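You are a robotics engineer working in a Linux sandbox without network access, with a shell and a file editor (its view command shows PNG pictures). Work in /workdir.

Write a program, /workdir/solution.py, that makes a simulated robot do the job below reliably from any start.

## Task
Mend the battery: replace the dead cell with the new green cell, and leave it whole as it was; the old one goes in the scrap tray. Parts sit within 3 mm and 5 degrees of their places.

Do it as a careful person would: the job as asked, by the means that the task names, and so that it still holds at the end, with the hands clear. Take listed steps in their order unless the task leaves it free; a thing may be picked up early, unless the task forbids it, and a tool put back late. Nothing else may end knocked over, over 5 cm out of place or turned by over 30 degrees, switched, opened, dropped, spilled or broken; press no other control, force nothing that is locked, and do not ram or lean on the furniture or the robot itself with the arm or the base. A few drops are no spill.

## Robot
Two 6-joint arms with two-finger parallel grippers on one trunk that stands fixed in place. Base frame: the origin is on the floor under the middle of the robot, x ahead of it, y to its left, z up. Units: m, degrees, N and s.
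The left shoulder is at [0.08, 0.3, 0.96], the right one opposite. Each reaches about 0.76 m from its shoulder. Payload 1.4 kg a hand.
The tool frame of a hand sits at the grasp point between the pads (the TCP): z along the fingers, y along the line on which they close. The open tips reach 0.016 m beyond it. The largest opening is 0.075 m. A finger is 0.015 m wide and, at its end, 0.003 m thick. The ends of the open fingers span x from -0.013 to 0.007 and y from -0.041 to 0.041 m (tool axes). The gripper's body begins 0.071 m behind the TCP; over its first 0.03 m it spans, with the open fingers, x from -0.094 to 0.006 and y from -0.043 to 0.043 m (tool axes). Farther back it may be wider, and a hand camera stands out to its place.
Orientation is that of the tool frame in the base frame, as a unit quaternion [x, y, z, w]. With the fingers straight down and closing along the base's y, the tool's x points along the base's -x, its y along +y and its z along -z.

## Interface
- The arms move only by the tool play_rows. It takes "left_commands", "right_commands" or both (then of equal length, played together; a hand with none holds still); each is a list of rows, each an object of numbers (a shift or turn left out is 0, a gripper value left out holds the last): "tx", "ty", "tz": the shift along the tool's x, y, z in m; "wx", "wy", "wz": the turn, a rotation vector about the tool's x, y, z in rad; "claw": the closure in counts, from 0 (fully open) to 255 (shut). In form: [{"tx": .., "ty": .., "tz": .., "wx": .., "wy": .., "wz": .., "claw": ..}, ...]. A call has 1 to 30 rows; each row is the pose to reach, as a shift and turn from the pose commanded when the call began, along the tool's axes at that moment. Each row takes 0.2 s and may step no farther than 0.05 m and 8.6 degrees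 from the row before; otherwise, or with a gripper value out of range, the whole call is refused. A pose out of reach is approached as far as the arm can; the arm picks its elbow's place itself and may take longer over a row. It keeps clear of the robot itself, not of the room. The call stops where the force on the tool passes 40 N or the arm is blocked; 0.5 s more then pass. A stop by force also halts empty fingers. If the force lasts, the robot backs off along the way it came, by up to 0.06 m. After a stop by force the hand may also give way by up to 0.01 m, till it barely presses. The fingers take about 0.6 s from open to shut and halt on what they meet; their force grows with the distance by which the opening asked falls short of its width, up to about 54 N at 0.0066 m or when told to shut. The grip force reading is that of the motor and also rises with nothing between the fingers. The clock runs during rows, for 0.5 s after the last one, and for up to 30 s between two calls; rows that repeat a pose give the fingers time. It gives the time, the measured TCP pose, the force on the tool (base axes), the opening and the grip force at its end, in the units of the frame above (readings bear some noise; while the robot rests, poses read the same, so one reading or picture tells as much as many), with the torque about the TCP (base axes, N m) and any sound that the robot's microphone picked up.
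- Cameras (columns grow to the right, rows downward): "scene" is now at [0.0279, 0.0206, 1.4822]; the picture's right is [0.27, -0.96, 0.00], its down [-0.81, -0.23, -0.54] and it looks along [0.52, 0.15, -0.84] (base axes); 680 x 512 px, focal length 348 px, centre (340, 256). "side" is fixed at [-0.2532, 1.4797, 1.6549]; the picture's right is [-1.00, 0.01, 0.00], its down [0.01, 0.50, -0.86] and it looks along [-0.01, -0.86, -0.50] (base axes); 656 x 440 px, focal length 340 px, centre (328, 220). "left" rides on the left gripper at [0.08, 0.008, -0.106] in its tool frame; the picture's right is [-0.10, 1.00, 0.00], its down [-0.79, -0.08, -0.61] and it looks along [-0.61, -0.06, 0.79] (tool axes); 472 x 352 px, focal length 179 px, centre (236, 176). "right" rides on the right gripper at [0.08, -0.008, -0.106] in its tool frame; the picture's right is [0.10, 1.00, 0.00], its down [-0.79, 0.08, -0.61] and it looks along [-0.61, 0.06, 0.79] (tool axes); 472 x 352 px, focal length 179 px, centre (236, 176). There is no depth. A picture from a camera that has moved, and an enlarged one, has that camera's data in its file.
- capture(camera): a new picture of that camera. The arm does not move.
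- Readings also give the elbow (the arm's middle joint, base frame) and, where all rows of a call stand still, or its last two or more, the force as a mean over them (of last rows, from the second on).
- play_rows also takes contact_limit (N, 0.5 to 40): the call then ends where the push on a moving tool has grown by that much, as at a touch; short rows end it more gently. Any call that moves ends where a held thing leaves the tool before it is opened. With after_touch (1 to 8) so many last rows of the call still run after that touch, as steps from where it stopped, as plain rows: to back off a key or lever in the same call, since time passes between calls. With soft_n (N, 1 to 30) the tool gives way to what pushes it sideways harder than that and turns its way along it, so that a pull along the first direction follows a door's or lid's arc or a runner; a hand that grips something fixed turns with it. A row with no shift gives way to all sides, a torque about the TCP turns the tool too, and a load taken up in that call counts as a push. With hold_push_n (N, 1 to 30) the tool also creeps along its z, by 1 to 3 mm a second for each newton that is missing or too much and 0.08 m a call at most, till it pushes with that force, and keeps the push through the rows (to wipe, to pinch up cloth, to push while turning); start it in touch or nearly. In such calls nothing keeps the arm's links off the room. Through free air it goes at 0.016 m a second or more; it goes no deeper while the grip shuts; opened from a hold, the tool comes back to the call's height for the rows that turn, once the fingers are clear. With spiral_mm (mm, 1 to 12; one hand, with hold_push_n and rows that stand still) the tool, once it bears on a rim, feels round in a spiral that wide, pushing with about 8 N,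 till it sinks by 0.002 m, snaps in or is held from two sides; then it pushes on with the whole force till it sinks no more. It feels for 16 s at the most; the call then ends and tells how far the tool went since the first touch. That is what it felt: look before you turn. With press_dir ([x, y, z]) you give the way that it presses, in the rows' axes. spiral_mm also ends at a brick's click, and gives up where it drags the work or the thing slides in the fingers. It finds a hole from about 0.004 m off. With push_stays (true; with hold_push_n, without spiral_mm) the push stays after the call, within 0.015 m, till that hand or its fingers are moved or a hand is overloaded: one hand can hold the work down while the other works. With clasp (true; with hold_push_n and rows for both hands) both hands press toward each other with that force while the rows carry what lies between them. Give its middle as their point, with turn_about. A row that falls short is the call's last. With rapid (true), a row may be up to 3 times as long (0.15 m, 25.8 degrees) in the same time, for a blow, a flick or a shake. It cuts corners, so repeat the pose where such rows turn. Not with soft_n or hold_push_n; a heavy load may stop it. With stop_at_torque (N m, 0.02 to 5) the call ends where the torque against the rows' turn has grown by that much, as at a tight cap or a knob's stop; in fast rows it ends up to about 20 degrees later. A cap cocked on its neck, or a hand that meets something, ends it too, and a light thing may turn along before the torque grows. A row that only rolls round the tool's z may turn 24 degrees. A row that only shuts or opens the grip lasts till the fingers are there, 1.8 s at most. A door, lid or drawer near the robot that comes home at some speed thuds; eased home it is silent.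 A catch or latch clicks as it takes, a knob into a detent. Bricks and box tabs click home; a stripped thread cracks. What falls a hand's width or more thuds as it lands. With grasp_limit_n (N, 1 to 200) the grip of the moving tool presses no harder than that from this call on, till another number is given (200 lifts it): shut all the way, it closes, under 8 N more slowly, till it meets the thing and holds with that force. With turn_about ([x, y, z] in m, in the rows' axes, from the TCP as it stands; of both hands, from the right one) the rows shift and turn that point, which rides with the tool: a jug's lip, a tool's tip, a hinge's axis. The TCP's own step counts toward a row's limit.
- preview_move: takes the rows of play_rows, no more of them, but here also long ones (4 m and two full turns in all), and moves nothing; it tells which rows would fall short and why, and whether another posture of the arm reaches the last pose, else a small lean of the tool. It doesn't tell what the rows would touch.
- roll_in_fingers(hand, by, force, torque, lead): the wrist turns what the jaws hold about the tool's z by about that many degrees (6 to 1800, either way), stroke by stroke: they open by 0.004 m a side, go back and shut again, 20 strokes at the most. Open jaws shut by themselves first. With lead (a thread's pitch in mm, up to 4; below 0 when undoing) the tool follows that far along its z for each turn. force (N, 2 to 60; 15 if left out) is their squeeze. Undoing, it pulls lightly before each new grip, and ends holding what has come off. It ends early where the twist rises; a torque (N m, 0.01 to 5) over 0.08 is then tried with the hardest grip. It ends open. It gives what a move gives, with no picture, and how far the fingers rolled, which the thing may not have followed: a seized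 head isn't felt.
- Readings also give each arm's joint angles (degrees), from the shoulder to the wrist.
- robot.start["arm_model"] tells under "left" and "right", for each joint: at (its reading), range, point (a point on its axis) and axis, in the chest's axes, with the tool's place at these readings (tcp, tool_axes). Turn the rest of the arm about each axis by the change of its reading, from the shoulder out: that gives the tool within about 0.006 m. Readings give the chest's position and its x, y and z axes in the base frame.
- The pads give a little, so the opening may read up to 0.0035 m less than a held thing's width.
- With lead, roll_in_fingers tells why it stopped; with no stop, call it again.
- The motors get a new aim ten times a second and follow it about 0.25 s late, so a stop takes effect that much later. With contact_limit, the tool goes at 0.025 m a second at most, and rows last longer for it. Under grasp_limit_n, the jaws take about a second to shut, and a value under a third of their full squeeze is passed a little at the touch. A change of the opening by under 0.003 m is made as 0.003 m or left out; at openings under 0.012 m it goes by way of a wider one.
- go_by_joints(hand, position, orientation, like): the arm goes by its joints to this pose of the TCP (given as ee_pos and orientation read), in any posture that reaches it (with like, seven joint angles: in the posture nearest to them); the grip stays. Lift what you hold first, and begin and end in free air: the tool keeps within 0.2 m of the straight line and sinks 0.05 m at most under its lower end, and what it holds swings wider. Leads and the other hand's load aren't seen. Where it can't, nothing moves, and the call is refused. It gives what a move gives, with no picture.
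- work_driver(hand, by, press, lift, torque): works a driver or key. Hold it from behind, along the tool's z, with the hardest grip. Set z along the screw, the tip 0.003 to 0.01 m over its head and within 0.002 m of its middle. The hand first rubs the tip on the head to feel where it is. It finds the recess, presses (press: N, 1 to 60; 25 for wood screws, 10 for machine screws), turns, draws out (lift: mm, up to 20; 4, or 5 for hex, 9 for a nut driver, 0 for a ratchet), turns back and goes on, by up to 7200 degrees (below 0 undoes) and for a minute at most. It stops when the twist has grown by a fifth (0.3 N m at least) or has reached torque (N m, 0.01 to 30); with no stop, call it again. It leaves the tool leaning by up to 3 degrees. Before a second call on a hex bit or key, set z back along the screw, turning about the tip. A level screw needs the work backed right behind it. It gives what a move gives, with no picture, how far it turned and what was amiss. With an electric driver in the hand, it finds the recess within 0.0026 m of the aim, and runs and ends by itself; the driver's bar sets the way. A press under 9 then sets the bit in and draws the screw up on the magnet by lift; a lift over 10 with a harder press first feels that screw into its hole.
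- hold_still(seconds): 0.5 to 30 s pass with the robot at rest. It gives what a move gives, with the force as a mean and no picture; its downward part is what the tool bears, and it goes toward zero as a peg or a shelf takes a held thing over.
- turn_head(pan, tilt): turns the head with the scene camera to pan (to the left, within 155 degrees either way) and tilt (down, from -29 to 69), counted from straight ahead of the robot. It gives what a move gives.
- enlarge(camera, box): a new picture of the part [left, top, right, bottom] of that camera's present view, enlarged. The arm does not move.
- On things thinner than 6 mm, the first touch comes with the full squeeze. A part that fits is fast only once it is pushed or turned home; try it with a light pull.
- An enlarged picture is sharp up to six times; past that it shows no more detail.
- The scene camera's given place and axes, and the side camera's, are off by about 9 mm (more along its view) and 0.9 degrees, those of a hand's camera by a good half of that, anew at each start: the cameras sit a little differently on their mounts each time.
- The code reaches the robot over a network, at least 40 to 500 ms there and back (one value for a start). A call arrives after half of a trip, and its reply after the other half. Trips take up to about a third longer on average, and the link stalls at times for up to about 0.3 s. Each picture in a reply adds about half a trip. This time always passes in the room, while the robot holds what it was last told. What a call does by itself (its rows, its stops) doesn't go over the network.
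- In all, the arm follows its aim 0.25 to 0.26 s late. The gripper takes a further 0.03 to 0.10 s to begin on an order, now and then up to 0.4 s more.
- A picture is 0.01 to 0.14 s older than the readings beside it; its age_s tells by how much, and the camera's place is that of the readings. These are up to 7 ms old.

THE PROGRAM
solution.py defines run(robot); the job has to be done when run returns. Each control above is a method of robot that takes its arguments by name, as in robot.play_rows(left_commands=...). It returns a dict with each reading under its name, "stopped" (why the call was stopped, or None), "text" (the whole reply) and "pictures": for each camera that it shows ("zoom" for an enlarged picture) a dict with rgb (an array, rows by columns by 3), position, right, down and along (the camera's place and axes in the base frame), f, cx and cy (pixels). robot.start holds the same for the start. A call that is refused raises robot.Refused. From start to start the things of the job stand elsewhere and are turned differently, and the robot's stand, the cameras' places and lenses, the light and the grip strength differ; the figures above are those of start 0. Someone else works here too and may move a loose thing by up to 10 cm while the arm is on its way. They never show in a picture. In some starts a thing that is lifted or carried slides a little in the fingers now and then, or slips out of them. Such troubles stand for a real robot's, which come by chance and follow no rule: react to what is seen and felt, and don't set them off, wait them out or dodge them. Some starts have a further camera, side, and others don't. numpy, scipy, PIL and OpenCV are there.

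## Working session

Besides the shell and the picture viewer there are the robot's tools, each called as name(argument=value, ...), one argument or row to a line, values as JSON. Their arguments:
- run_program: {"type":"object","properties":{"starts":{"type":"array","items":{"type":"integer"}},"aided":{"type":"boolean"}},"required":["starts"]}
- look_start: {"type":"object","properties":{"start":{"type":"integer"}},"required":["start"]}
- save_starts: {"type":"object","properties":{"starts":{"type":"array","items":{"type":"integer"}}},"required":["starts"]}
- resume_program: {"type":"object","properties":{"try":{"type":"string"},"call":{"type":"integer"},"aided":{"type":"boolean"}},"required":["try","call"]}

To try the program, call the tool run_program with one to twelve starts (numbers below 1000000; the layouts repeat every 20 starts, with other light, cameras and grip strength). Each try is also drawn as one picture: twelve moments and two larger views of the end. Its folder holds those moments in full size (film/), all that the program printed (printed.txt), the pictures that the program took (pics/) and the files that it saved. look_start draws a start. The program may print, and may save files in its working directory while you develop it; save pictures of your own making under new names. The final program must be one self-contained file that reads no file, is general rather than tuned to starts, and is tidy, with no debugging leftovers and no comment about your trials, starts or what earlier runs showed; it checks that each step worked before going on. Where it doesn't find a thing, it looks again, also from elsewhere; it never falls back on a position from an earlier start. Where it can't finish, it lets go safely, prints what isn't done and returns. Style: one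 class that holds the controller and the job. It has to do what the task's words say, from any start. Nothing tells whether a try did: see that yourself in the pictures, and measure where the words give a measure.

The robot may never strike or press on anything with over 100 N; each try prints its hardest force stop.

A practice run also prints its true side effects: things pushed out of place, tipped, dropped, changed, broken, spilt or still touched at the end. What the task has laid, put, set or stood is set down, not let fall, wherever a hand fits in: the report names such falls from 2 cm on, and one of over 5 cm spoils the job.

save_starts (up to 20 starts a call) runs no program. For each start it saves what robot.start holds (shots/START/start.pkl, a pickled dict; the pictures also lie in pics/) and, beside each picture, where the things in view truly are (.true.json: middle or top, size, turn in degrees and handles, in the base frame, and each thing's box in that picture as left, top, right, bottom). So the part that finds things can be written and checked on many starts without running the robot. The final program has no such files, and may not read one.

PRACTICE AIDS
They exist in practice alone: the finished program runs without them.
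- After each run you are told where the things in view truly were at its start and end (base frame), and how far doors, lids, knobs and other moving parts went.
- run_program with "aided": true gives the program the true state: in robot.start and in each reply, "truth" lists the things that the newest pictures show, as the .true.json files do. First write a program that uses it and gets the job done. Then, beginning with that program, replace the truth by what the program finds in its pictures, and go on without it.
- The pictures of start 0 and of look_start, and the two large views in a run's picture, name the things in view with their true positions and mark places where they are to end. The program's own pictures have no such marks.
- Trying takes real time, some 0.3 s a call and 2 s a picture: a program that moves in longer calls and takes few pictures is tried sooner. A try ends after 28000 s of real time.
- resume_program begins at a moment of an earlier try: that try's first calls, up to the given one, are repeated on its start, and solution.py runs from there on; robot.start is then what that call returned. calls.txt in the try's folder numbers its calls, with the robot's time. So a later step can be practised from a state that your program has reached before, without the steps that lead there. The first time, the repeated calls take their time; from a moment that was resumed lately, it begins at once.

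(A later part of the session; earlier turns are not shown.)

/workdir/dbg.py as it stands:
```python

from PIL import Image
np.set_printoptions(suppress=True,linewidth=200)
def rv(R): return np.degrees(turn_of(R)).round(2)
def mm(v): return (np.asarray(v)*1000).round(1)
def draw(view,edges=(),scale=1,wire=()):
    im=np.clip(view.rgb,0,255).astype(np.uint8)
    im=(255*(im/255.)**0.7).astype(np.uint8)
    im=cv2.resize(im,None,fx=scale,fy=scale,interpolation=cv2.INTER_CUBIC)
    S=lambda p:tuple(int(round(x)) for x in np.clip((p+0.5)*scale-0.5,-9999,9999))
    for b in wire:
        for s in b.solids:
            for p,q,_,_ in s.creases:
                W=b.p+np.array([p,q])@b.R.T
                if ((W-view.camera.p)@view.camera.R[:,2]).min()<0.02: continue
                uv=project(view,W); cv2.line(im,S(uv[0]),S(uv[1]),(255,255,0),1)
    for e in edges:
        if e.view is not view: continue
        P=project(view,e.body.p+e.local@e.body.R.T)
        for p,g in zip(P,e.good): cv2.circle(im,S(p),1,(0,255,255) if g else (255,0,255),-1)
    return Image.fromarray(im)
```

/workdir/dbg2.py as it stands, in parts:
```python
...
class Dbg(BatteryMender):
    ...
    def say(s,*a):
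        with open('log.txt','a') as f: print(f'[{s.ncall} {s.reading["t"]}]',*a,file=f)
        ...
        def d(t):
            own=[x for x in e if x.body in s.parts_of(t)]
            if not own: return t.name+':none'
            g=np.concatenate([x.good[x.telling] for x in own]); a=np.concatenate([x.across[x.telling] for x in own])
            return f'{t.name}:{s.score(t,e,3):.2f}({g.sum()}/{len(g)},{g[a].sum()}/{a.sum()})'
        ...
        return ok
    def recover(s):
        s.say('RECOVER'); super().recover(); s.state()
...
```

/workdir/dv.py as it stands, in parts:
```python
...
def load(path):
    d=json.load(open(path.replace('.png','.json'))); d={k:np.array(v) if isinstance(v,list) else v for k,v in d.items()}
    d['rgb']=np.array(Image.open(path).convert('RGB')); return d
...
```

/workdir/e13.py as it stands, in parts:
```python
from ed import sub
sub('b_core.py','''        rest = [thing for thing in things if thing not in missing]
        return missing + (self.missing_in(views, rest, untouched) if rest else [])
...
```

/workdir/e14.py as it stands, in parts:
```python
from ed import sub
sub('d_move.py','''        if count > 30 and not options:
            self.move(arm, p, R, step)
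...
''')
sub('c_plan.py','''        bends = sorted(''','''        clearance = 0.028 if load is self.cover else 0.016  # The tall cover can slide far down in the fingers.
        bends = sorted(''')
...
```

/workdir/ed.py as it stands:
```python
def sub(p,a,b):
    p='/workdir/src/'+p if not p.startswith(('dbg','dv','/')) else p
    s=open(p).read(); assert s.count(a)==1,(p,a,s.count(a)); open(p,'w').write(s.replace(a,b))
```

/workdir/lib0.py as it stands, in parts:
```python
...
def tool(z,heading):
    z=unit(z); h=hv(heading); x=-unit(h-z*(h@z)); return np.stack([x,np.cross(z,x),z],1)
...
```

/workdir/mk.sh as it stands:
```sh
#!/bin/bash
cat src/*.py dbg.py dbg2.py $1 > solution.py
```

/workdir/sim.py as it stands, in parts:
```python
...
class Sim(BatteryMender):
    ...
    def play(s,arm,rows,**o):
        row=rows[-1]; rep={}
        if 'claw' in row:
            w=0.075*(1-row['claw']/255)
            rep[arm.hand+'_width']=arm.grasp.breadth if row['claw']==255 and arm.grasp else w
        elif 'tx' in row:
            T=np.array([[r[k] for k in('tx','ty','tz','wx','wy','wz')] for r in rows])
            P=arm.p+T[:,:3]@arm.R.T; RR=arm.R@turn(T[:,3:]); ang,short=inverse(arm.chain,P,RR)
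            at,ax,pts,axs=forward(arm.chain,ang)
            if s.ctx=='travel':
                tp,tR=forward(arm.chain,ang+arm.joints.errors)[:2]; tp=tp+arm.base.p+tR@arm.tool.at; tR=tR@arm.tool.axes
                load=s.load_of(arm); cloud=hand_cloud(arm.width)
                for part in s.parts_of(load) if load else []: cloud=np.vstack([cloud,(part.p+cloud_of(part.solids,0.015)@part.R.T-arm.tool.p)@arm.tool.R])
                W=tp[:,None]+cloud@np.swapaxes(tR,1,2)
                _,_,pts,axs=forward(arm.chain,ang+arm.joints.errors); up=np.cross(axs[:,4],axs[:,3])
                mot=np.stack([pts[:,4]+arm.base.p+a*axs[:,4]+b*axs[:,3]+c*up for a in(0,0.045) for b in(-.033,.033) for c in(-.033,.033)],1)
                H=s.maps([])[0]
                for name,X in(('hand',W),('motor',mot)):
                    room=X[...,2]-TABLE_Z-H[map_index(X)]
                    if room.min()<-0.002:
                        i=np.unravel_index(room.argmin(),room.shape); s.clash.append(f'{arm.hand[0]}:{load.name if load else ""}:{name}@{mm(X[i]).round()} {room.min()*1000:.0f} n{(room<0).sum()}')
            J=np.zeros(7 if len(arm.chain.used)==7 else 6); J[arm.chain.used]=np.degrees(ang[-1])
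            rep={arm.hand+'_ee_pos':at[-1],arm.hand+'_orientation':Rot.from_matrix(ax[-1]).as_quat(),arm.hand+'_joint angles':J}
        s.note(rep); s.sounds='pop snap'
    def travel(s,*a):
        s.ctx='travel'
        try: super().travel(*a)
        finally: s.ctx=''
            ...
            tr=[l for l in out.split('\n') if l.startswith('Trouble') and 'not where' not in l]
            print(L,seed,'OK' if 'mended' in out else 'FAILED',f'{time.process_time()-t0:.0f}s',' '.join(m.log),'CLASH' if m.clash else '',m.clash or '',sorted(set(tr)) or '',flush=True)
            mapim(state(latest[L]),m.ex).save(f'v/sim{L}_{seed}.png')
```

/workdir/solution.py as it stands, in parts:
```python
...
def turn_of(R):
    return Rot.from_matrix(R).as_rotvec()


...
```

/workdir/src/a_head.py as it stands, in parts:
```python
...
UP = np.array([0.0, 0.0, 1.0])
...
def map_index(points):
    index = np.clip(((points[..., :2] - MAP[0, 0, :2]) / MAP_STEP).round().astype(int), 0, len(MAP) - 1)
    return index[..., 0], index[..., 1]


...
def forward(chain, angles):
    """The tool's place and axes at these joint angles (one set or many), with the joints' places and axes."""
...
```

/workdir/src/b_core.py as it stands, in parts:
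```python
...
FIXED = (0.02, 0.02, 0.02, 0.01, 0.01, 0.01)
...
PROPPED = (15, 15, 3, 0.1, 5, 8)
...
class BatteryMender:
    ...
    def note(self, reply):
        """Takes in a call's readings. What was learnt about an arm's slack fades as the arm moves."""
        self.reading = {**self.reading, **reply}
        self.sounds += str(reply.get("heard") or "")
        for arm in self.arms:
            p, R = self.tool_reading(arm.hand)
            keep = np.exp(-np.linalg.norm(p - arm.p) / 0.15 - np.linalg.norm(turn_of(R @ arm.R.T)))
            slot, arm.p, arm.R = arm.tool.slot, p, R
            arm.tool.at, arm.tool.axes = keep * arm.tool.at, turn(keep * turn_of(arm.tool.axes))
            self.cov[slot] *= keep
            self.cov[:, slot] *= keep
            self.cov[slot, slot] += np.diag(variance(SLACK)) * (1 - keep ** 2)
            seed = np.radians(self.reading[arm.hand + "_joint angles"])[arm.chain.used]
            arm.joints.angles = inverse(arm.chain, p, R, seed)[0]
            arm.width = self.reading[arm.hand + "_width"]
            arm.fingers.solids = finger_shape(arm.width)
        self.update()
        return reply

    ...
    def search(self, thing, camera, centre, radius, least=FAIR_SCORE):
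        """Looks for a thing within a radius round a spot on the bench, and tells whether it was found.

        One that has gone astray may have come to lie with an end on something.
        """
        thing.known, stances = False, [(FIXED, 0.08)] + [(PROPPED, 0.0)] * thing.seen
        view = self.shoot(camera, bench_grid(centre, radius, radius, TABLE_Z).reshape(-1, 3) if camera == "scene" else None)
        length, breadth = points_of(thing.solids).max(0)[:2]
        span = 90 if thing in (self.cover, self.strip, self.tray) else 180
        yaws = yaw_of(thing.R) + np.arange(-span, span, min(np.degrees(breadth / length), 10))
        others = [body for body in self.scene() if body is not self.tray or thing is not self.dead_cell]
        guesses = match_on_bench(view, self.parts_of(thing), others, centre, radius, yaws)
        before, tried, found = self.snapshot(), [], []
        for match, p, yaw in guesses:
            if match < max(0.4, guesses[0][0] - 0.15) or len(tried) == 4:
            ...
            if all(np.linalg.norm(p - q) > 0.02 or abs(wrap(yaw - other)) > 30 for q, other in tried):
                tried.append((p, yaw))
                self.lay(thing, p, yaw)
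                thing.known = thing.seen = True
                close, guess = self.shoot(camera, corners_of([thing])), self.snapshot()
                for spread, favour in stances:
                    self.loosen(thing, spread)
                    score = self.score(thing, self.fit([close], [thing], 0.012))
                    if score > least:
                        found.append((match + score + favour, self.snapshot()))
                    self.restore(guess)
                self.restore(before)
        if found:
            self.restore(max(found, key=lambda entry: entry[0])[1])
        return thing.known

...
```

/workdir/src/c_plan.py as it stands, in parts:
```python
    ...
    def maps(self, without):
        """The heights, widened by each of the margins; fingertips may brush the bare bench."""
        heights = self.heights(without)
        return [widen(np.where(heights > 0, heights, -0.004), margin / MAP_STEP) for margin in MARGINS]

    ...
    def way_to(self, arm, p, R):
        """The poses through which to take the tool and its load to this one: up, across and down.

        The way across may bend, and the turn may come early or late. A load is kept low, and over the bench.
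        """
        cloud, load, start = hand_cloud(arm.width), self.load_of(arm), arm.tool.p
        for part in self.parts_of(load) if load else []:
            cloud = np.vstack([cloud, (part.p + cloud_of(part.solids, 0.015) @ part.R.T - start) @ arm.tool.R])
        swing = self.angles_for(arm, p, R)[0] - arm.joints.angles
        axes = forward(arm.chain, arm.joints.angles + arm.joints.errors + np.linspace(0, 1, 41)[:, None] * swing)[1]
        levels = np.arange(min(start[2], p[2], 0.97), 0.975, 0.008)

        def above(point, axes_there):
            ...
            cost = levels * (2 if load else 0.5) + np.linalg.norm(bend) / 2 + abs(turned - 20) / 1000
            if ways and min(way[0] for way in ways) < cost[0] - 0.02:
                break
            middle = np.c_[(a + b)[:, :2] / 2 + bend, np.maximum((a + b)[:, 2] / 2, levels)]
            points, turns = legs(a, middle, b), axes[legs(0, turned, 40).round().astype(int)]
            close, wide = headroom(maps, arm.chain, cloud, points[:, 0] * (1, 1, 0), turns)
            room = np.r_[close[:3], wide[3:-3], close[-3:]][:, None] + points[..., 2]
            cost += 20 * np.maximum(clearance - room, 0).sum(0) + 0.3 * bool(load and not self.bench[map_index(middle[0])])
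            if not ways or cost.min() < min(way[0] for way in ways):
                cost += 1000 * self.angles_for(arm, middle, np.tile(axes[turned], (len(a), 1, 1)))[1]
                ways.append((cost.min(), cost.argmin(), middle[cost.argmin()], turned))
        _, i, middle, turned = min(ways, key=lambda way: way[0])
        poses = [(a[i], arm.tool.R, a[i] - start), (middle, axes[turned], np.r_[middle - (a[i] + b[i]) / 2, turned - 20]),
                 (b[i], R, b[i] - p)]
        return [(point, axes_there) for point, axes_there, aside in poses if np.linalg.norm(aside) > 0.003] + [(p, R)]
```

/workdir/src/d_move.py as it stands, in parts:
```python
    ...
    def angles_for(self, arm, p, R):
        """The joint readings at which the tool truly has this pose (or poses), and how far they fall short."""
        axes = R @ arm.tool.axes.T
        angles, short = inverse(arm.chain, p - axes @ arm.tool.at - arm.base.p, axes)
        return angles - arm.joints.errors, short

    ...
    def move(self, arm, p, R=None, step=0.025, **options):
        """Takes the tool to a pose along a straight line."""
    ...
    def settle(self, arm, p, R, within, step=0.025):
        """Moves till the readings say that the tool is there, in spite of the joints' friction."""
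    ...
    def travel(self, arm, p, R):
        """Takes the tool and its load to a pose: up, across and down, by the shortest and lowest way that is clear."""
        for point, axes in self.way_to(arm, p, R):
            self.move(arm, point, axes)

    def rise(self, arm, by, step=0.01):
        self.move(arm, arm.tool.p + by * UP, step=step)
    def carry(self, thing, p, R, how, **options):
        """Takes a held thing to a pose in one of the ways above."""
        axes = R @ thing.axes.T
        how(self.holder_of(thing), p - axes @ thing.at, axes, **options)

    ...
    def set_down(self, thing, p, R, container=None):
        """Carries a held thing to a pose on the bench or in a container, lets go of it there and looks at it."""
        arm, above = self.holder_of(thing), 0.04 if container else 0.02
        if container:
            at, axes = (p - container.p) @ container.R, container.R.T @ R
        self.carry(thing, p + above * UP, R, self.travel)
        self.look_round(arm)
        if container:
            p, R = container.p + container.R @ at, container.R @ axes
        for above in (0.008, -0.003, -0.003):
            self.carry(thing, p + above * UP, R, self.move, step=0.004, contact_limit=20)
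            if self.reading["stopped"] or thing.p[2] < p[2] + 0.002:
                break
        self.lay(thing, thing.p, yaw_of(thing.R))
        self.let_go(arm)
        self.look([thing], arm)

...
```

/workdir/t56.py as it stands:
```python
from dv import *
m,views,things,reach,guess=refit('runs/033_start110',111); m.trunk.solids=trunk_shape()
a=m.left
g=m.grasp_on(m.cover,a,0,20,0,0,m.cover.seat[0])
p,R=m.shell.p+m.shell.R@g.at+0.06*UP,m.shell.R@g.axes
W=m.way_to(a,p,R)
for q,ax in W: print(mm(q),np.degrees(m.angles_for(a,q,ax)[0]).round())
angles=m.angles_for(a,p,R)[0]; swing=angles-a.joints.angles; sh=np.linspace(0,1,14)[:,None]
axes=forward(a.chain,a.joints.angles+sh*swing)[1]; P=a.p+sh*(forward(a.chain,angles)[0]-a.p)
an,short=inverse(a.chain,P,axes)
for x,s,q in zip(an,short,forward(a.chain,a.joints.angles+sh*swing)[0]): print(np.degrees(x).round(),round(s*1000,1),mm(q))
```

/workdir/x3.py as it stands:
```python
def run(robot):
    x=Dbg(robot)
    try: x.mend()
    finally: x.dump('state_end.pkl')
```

```bash
cd /workdir; cat > t57.py <<'E'
import glob,re
for f in sorted(glob.glob('runs/0[123]*/log.txt')):
    L=open(f).read().split('\n')
    if any('INJECT' in l and 'high' not in l for l in L): continue
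    for i,l in enumerate(L):
        if 'slipped out' in l and 'slipped out' not in L[i-1]:
            name=re.search(r'the ([a-z ]+) slipped',l).group(1)
            plays=[x for x in L[max(0,i-40):i] if ' play ' in x]
            lift=max(j for j in range(i) if '] clasp ' in L[j])
            tl=[x for x in L[lift:i] if ' play ' in x]
            st=next((x for x in L[i:] if ' state ' in x),'')
            g=lambda x:re.search(r'\[\d+ ([\d.]+)\].*play \w+ (\d+) .* p (\[.*?\]) F',x).groups()
            stop=[x for x in L[i-3:i] if '!!' in x]
            m=re.search(r"\('%s', (\[.*?\]), ([-\d.]+)\)"%name,st); b=re.search(r"\('battery', (\[.*?\]), ([-\d.]+)\)",st)
            print(f[5:17],name,'|',g(plays[-3]),g(plays[-2]),g(plays[-1]),re.search(r'row \d+',stop[0]).group(0) if stop and 'row' in stop[0] else '', '->',m.groups() if m else None,'bat',b.groups() if b else None)
E
python3 t57.py
```

```text
020_start17/ new cell | ('214.0', '8', '[426.5 399.8 778.5]') ('216.8', '2', '[427.  398.8 818.6]') ('219.9', '11', '[525.3 257.5 820.6]') row 10 -> ('[512.2, 285.7, 749.1]', '-102.7') bat ('[551.7, 230.4, 740.1]', '-95.0')
021_start14/ new cell | ('45.1', '2', '[210.1 309.8 759.7]') ('47.4', '8', '[210.2 309.1 780.5]') ('59.9', '6', '[209.5 309.3 867.2]') row 4 -> ('[186.0, 326.8, 749.0]', '-132.9') bat ('[384.5, 320.2, 740.0]', '-32.2')
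031_start71/ battery | ('92.9', '8', '[576.  268.  791.4]') ('96.3', '2', '[575.6 267.9 820.5]') ('98.5', '7', '[488.4 272.7 827.2]') row 6 -> ('[539.3, 279.8, 740.0]', '-59.8') bat ('[539.3, 279.8, 740.0]', '-59.8')
031_start71/ dead cell | ('332.7', '8', '[457.1 309.6 786.8]') ('336.6', '2', '[455.9 309.  817.9]') ('338.8', '27', '[482.5 255.3 820.2]') row 8 -> ('[535.7, 314.1, 748.5]', '-78.9') bat ('[463.2, 303.7, 739.9]', '-87.3')
031_start77/ new cell | ('217.6', '2', '[477.3 432.6 759.6]') ('219.8', '8', '[476.8 431.8 778. ]') ('222.5', '2', '[477.6 433.7 818.1]') row 2 -> ('[482.9, 421.7, 749.3]', '0.6') bat ('[461.3, 228.6, 740.2]', '-74.6')
033_start104 new cell | ('50.1', '2', '[421.2 153.8 758.8]') ('52.4', '8', '[419.5 155.3 777. ]') ('57.8', '6', '[535.4 160.5 784.4]') row 6 -> ('[475.5, 157.5, 748.9]', '-5.9') bat ('[498.8, 292.0, 740.0]', '-26.1')
033_start97/ dead cell | ('216.0', '8', '[548.2 233.3 784.1]') ('219.5', '1', '[548.  233.2 807. ]') ('222.2', '27', '[575.3 150.5 809.9]') row 10 -> ('[190.0, 439.0, 748.5]', '46.7') bat ('[553.0, 226.1, 740.1]', '-94.7')
```

```bash
cd /workdir; sed -n '198,250p' runs/033_start97/log.txt | cut -c1-150 | grep -v -E "RECOVER|truth|state" | head -50; ls runs/033_start97 | tail -12
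```

```text
[170 225.6]   fit65 r12 dead cell:0.07(0/98,0/27)
[170 225.6]   fit66 r12 dead cell:0.07(0/98,0/27)
[171 225.6]   fit67 r12 dead cell:0.05(0/118,0/65)
[171 225.6]   fit68 r12 dead cell:0.05(0/118,0/65)
[172 225.6]   fit69 r12 dead cell:0.12(2/68,0/35)
[172 225.6]   fit70 r12 dead cell:0.12(2/68,0/35)
[173 225.6]   fit71 r12 dead cell:0.12(3/80,0/25)
[173 225.6]   fit72 r12 dead cell:0.12(3/77,0/23)
[177 225.6]   fit73 r12 dead cell:0.04(0/182,0/67)
[177 225.6]   fit74 r12 dead cell:0.04(0/182,0/67)
[179 225.6]   fit75 r12 dead cell:0.04(0/159,0/70)
[179 225.6]   fit76 r12 dead cell:0.04(0/159,0/70)
[181 225.6]   fit77 r12 dead cell:0.04(0/147,0/80)
[181 225.6]   fit78 r12 dead cell:0.04(0/147,0/80)
[183 225.6]   fit79 r12 dead cell:0.04(0/181,0/58)
[183 225.6]   fit80 r12 dead cell:0.04(0/181,0/58)
[184 238.9]        play left 19 [] p [221.6 439.  970.4] F [0.5, 0.2, -0.9] w 0.032
[186 238.9]   fit81 r12 dead cell:0.09(3/95,3/35)
[186 238.9]   fit82 r12 dead cell:0.08(5/114,5/50)
[187 238.9]   fit83 r12 dead cell:0.11(10/126,0/69)
[187 238.9]   fit84 r12 dead cell:0.10(10/138,0/71)
[188 238.9]   fit85 r12 dead cell:0.07(0/99,0/27)
[188 238.9]   fit86 r12 dead cell:0.07(0/99,0/27)
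[189 238.9]   fit87 r12 dead cell:0.14(3/61,0/24)
[189 238.9]   fit88 r12 dead cell:0.15(2/52,0/19)
[190 247.2]        play left 21 [] p [297.2 202.  950.1] F [-0.9, 0.2, -0.8] w 0.032
[194 247.2]   fit89 r12 dead cell:0.27(5/80,3/78)
[194 247.2]   fit90 r12 dead cell:0.27(7/82,3/78)
[196 247.2]   fit91 r12 dead cell:0.07(6/143,6/64)
[196 247.2]   fit92 r12 dead cell:0.05(2/157,2/62)
[198 247.2]   fit93 r12 dead cell:0.04(0/183,0/98)
[198 247.2]   fit94 r12 dead cell:0.04(0/183,0/98)
[200 247.2]   fit95 r12 dead cell:0.13(0/67,0/60)
[200 247.2]   fit96 r12 dead cell:0.13(0/67,0/60)
[202 247.2]   fit97 r12 dead cell:0.07(0/101,0/27)
[202 247.2]   fit98 r12 dead cell:0.07(0/101,0/27)
[203 247.2]   fit99 r12 dead cell:0.08(6/172,2/118)
[203 247.2]   fit100 r12 dead cell:0.07(5/170,2/116)
[204 247.2]   fit101 r12 dead cell:0.15(2/52,0/19)
[204 247.2]   fit102 r12 dead cell:0.15(2/52,0/19)
[205 247.2]   fit103 r12 dead cell:0.06(0/117,0/65)
[205 247.2]   fit104 r12 dead cell:0.06(0/117,0/65)
[206 257.1]        play left 13 [] p [300.6 297.9 949.5] F [2.2, -0.8, 0.3] w 0.032
[210 257.1]   fit105 r12 dead cell:0.16(16/137,11/91)
[210 257.1]   fit106 r12 dead cell:0.12(10/135,6/86)
[212 257.1]   fit107 r12 dead cell:0.24(34/138,28/87)
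[212 257.1]   fit108 r12 dead cell:0.23(39/162,33/110)
[214 257.1]   fit109 r12 dead cell:0.54(65/123,39/67)
[214 257.1]   fit110 r12 dead cell:0.54(65/123,39/65)
[216 257.1]   fit111 r12 dead cell:0.11(31/198,0/84)
fit110.pkl
fit110_0.jpg
fit111.pkl
fit111_0.jpg
fit112.pkl
fit112_0.jpg
log.txt
pics
printed.txt
solution.py
state.pkl
state_end.pkl
```

```bash
cd /workdir; cat > e16.py <<'E'
from ed import sub
sub('c_plan.py','''        The way across may bend, and the turn may come early or late. A load is kept low, and over the bench.
''','''        The way across may bend, and the turn may come early or late. A load is kept low, and over the bench;
        a cell keeps over bare bench where it can, since it would roll far off anything else that it fell on.
''')
sub('c_plan.py','''            if not ways or cost.min() < min(way[0] for way in ways):
                cost += 1000 * self.angles_for(arm, middle, np.tile(axes[turned], (len(a), 1, 1)))[1]
                ways.append(''','''            if load and load.rest:
                cost += 2 * np.linalg.norm(np.diff(points[:, 0], axis=0), axis=1) @ (maps[1][map_index(points[1:, 0])] > 0)
            if not ways or cost.min() < min(way[0] for way in ways):
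                short = self.angles_for(arm, points[5:-1:5], np.repeat(turns[5:-1:5, None], len(a), 1))[1]
                cost += 1000 * np.maximum(short.max(0) - 0.003, short[3])
                ways.append(''')
sub('d_move.py','''            self.move(arm, point, axes)

    def rise''','''            self.settle(arm, point, axes, 0.02)

    def rise''')
sub('d_move.py','''        for above in (0.008, -0.003, -0.003):
            self.carry(thing, p + above * UP, R, self.move, step=0.004, contact_limit=20)
            if self.reading["stopped"] or thing.p[2] < p[2] + 0.002:
                break
''','''        hanging = arm.force[2]
        for above in (0.008, -0.003, -0.003):
            self.carry(thing, p + above * UP, R, self.move, step=0.004, contact_limit=15)
            if self.reading["stopped"] or arm.force[2] > hanging + 9 or thing.p[2] < p[2] + 0.002:
                break
''')
sub('b_core.py','''            arm.width = self.reading[arm.hand + "_width"]
''','''            arm.width, arm.force = self.reading[arm.hand + "_width"], self.reading[arm.hand + "_force"]
''')
sub('b_core.py','''        One that has gone astray may have come to lie with an end on something.
        """
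        thing.known, stances = False, [(FIXED, 0.08)] + [(PROPPED, 0.0)] * thing.seen
''','''        One that has gone astray may have come to lie with an end on something; among clutter it has to show better.
        """
        thing.known, astray = False, thing.seen
        stances = [(FIXED, 0.08)] + [(PROPPED, 0.0)] * astray
''')
sub('b_core.py','''                    if score > least:
''','''                    if score > least + 0.1 * (astray and self.clutter[map_index(p)] > 0):
''')
E
python3 e16.py; python3 t56.py | head -4; cat simall.sh; cat mklatest.py
```

```text
export OMP_NUM_THREADS=1 OPENBLAS_NUM_THREADS=1
(python3 sim.py "$1" "$2" 0 1 2 3 4 5 6 7 8 9 > a.txt 2>&1 &  python3 sim.py "$1" "$2" 10 11 12 13 14 15 16 17 18 19 > b.txt 2>&1; wait); cat a.txt b.txt > sim.txt
import glob,re,pickle
latest={}
for f in sorted(glob.glob('runs/*/state.pkl')): latest[int(re.search(r'start(\d+)',f).group(1))%20]=f
import shutil,os
os.makedirs('states',exist_ok=True)
for L,f in latest.items(): shutil.copy(f,f'states/{L}.pkl'); latest[L]=f'states/{L}.pkl'
pickle.dump(latest,open('latest.pkl','wb')); print(sorted(latest))Traceback (most recent call last):
  File "/workdir/t56.py", line 6, in <module>
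    W=m.way_to(a,p,R)
  File "<string>", line 1171, in way_to
  File "<string>", line 1184, in angles_for
  File "<string>", line 492, in inverse
  File "<string>", line 478, in forward
  File "<string>", line 36, in turn
  File "scipy/spatial/transform/_rotation.pyx", line 1280, in scipy.spatial.transform._rotation.Rotation.from_rotvec
ValueError: Expected `rot_vec` to have shape (3,) or (N, 3), got (7, 19, 3)
```

```bash
cd /workdir; cat > e17.py <<'E'
from ed import sub
sub('c_plan.py','''                short = self.angles_for(arm, points[5:-1:5], np.repeat(turns[5:-1:5, None], len(a), 1))[1]
                cost += 1000 * np.maximum(short.max(0) - 0.003, short[3])
''','''                short = self.angles_for(arm, np.vstack(points[5:-1:5]), np.repeat(turns[5:-1:5], len(a), 0))[1]
                cost += 1000 * np.maximum(short.reshape(-1, len(a)).max(0) - 0.003, 0)
''')
E
python3 e17.py; python3 t56.py | head -4; python3 - <<'E'
s=open('/workdir/sim.py').read()
if 'SHORT' not in s:
    s=s.replace("            at,ax,pts,axs=forward(arm.chain,ang)\n","            at,ax,pts,axs=forward(arm.chain,ang)\n            if short.max()>0.006: s.clash.append(f'SHORT {arm.hand} {s.ctx} {mm(P[short.argmax()]).round()} {short.max()*1000:.0f}')\n")
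    s=s.replace("    def travel(s,*a):","""    def way_to(s,*a):
        t0=time.process_time(); w=super().way_to(*a); s.tw=getattr(s,'tw',0)+time.process_time()-t0; return w
    def travel(s,*a):""")
    s=s.replace("f'{time.process_time()-t0:.0f}s',","f'{time.process_time()-t0:.0f}s way {m.tw:.0f}s',")
    s=s.replace("s.note(rep); s.sounds='pop snap'","s.note({**rep,'stopped':None}); s.sounds='pop snap' if 'claw' not in row else ''")
    open('/workdir/sim.py','w').write(s)
E
python3 mklatest.py; time ./simall.sh - '[0]'; cut -c1-330 sim.txt
```

```text
[482.1 239.9 828.1] [ 6. 52. 65. 67. 86.  6.]
[543.1 240.3 832.8] [  4.  56.  55.  72.  66. -86.]
[  7.  55.  59.  70. 105.  97.] 0.0 [530.8 241.5 821. ]
[  6.  59.  52.  73. 102.  82.] 0.0 [519.9 235.8 822.6]
[0, 1, 2, 3, 4, 5, 6, 7, 8, 9, 10, 11, 12, 13, 14, 15, 16, 17, 18, 19]
0 0 OK 34s battery:l>0.48,0.19,-75 cover:l~>0.56,0.26,-75 clamp:l~>0.35,0.34,30 dead:l>0.65,0.02,-45 battery:l>0.48,0.24,-25   
1 0 OK 33s cover:l~>0.40,0.32,-90 clamp:l~>0.57,0.23,-75 dead:l>0.60,-0.02,-34   
2 0 OK 31s battery:l>0.47,0.27,-86 cover:l~>0.37,0.34,-90 clamp:l~>0.54,0.15,-90 dead:l>0.41,0.05,44 battery:l>0.47,0.22,-16   
3 0 OK 38s cover:l~>0.57,0.21,-60 clamp:l~>0.43,0.26,-60 dead:r>0.59,-0.12,149   
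4 0 OK 28s new:l>0.56,0.16,0 battery:l>0.45,0.29,-86 cover:l~>0.54,0.37,-75 clamp:l~>0.38,0.39,-90 dead:l>0.50,0.04,-71 battery:l>0.49,0.30,-26   
5 0 OK 18s battery:l>0.50,0.12,-71 cover:l~>0.54,0.23,-60 clamp:l~>0.43,0.05,-45 dead:l>0.65,0.05,-15 battery:l>0.49,0.23,-51   
6 0 OK 36s battery:l>0.43,0.25,-71 cover:l~>0.54,0.24,-75 clamp:l~>0.35,0.24,-75 dead:l>0.56,-0.08,-30 battery:l>0.43,0.25,-21   
7 0 OK 30s battery:l>0.41,0.21,-85 cover:l~>0.56,0.16,-60 clamp:l~>0.38,0.47,-30 dead:l>0.59,-0.09,-44 battery:l>0.53,0.19,-55   
8 0 OK 24s battery:l>0.54,0.20,-90 cover:l~>0.57,0.40,-30 clamp:l~>0.45,0.34,-75 dead:l>0.64,0.06,-65 battery:l>0.57,0.31,-40   
9 0 OK 25s battery:l>0.42,0.30,-78 cover:l~>0.51,0.31,-75 clamp:l~>0.41,0.53,-15 dead:l>0.63,0.09,-11 battery:l>0.45,0.27,-58   
10 0 OK 29s battery:l>0.43,0.31,-85 cover:l~>0.54,0.32,-75 clamp:l~>0.48,0.51,0 dead:l>0.63,0.03,-17 battery:l>0.50,0.27,-35   
11 0 OK 22s new:l>0.46,0.51,-30 battery:l>0.44,0.29,-82 cover:l~>0.59,0.29,-45 clamp:l~>0.32,0.40,45 dead:l>0.56,0.11,17 battery:l>0.57,0.27,-52   
12 0 OK 23s battery:l>0.38,0.27,-68 cover:l~>0.56,0.11,-60 clamp:l~>0.30,0.11,-45 dead:l>0.59,-0.10,-44 battery:l>0.45,0.18,-28   
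13 0 OK 26s battery:l>0.54,0.14,-80 cover:l~>0.40,0.32,-75 clamp:l~>0.33,0.31,-75 dead:l>0.44,0.04,36 battery:l>0.53,0.16,-30   
14 0 OK 40s new:l>0.43,0.45,-120 battery:l>0.37,0.31,-73 cover:l~>0.46,0.59,-60 clamp:l~>0.48,0.32,-90 dead:l>0.54,0.15,47 battery:l>0.38,0.32,-33   
15 0 OK 33s battery:l>0.51,0.24,-91 cover:l~>0.53,0.51,-60 clamp:l~>0.45,0.32,-90 dead:l>0.63,-0.07,-30 battery:l>0.50,0.26,-61   
16 0 OK 36s new:l>0.40,0.00,0 cover:l~>0.48,0.37,-75 clamp:l~>0.54,0.43,-75 dead:l>0.55,-0.12,-63   
17 0 OK 21s battery:l>0.48,0.19,-76 cover:l~>0.57,0.23,-75 clamp:l~>0.48,0.39,-75 dead:l>0.64,-0.01,-14 battery:l>0.56,0.27,-76   
18 0 OK 31s battery:l>0.54,0.20,-95 cover:l~>0.45,0.27,-90 clamp:l~>0.46,0.47,-45 dead:l>0.61,-0.06,-45 battery:l>0.50,0.23,-55 CLASH ['l::hand@[208. 455. 954.] -11 n2'] 
19 0 OK 23s battery:l>0.48,0.21,-79 cover:l~>0.57,0.23,-75 clamp:l~>0.43,0.47,-45 dead:l>0.66,0.00,-15 battery:l>0.46,0.27,-39   bash: ./simall.sh: Permission denied

real	0m0.001s
user	0m0.001s
sys	0m0.000s
```

```bash
cd /workdir; time bash simall.sh - '[0]'; cut -c1-330 sim.txt
```

```text
0 0 OK 22s way 2s battery:l>0.48,0.25,-84 cover:l~>0.57,0.26,-75 clamp:l~>0.40,0.32,-75 dead:l>0.65,0.06,-44 battery:l>0.48,0.25,-24   
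1 0 OK 30s way 1s cover:l~>0.38,0.35,-90 clamp:l~>0.57,0.19,-75 dead:l>0.59,-0.01,-34   
2 0 OK 29s way 1s battery:l>0.49,0.19,-76 cover:l~>0.37,0.32,-90 clamp:l~>0.56,0.16,-75 dead:l>0.41,0.04,44 battery:l>0.47,0.20,-16   
3 0 OK 32s way 1s cover:l~>0.43,0.27,-60 clamp:l~>0.57,0.19,-60 dead:r>0.59,-0.12,165   
4 0 OK 27s way 3s new:l>0.56,0.16,0 battery:l>0.45,0.29,-86 cover:l~>0.56,0.34,-75 clamp:l~>0.48,0.51,0 dead:l>0.51,0.03,-72 battery:l>0.50,0.29,-26 CLASH ['l::hand@[218. 456. 954.] -11 n4'] 
5 0 OK 17s way 2s battery:l>0.51,0.08,-72 cover:l~>0.54,0.24,-45 battery:l>0.51,0.09,-72 clamp:l~>0.38,0.29,45 dead:l>0.66,0.06,-15 battery:l>0.49,0.23,-52   
6 0 OK 35s way 1s battery:l>0.42,0.25,-71 cover:l~>0.53,0.26,-75 clamp:l~>0.35,0.23,-75 dead:l>0.56,-0.07,-30 battery:l>0.44,0.27,-21   
7 0 OK 30s way 1s battery:l>0.41,0.20,-86 cover:l~>0.56,0.15,-60 clamp:l~>0.37,0.45,-45 dead:l>0.60,-0.11,-30 battery:l>0.52,0.19,-56   
8 0 OK 23s way 2s battery:l>0.55,0.21,-99 cover:l~>0.56,0.43,-30 clamp:l~>0.46,0.32,-75 dead:l>0.64,0.07,-49 battery:l>0.57,0.31,-39   
9 0 OK 26s way 2s battery:l>0.42,0.30,-78 cover:l~>0.51,0.31,-75 clamp:l~>0.35,0.13,-45 dead:l>0.63,0.10,-11 battery:l>0.45,0.27,-58 CLASH ['l::hand@[209. 453. 954.] -11 n4'] 
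10 0 OK 21s way 2s battery:l>0.54,0.23,-95 cover:l~>0.45,0.37,-90 clamp:l~>0.53,0.50,-75 dead:l>0.64,0.03,-18 battery:l>0.51,0.27,-35   
11 0 OK 13s way 2s new:l>0.33,0.39,-30 battery:l>0.44,0.26,-83 cover:l~>0.59,0.29,-45 clamp:l~>0.57,0.23,-45 dead:l>0.56,0.10,16 battery:l>0.58,0.27,-53   
12 0 OK 22s way 1s battery:l>0.41,0.24,-69 cover:l~>0.56,0.13,-60 clamp:l~>0.30,0.11,-45 dead:l>0.59,-0.11,-45 battery:l>0.45,0.18,-29   
13 0 OK 26s way 1s battery:l>0.54,0.14,-81 cover:l~>0.40,0.32,-75 clamp:l~>0.32,0.31,-75 dead:l>0.43,0.05,35 battery:l>0.53,0.17,-31   
14 0 OK 33s way 2s new:l>0.43,0.45,-120 battery:l>0.37,0.31,-73 cover:l~>0.46,0.59,-60 clamp:l~>0.48,0.32,-90 dead:l>0.55,0.16,47 battery:l>0.39,0.33,-33   
15 0 OK 27s way 2s battery:l>0.51,0.15,-80 cover:l~>0.49,0.45,-75 clamp:l~>0.40,0.32,-75 dead:l>0.62,-0.06,-29 battery:l>0.49,0.27,-60   
16 0 OK 39s way 3s new:l>0.33,0.19,0 battery:l>0.44,0.15,-74 cover:l~>0.54,0.15,-75 clamp:l~>0.56,0.39,-75 dead:l>0.58,-0.10,-47 battery:l>0.46,0.19,-64   
17 0 OK 16s way 2s battery:l>0.55,0.21,-96 cover:l~>0.46,0.27,-105 clamp:l~>0.33,0.42,45 dead:l>0.64,-0.00,-15 battery:l>0.57,0.27,-76   
18 0 OK 29s way 1s battery:l>0.48,0.19,-75 cover:l~>0.57,0.21,-75 clamp:l~>0.46,0.47,-75 dead:l>0.61,-0.07,-45 battery:l>0.50,0.23,-55   
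19 0 OK 21s way 2s battery:l>0.48,0.23,-79 cover:l~>0.57,0.23,-75 clamp:l~>0.45,0.45,-45 dead:l>0.65,0.00,-16 battery:l>0.45,0.27,-39   
real	4m41.820s
user	8m36.115s
sys	0m4.328s
```

```bash
cd /workdir; python3 - <<'E'
s=open('/workdir/dbg2.py').read()
if 'LEG' not in s:
    s=s.replace("    def recover(s):","""    def settle(s,arm,p,R,within,step=0.025):
        n=s.ncall
        try: super().settle(arm,p,R,within,step)
        finally:
            e=np.linalg.norm(np.r_[arm.tool.p-p,0.06*turn_of(R.T@arm.tool.R)])
            if within>0.01 and (s.ncall-n>1 or e>0.015): s.say('   LEG',s.ncall-n,round(e*1000),mm(p))
    def recover(s):""")
    open('/workdir/dbg2.py','w').write(s)
E
rm -rf src_v5; cp -r src src_v5; ./mk.sh x3.py; python3 -c "import ast;ast.parse(open('/workdir/solution.py').read())"
```

```text
(no output)
```

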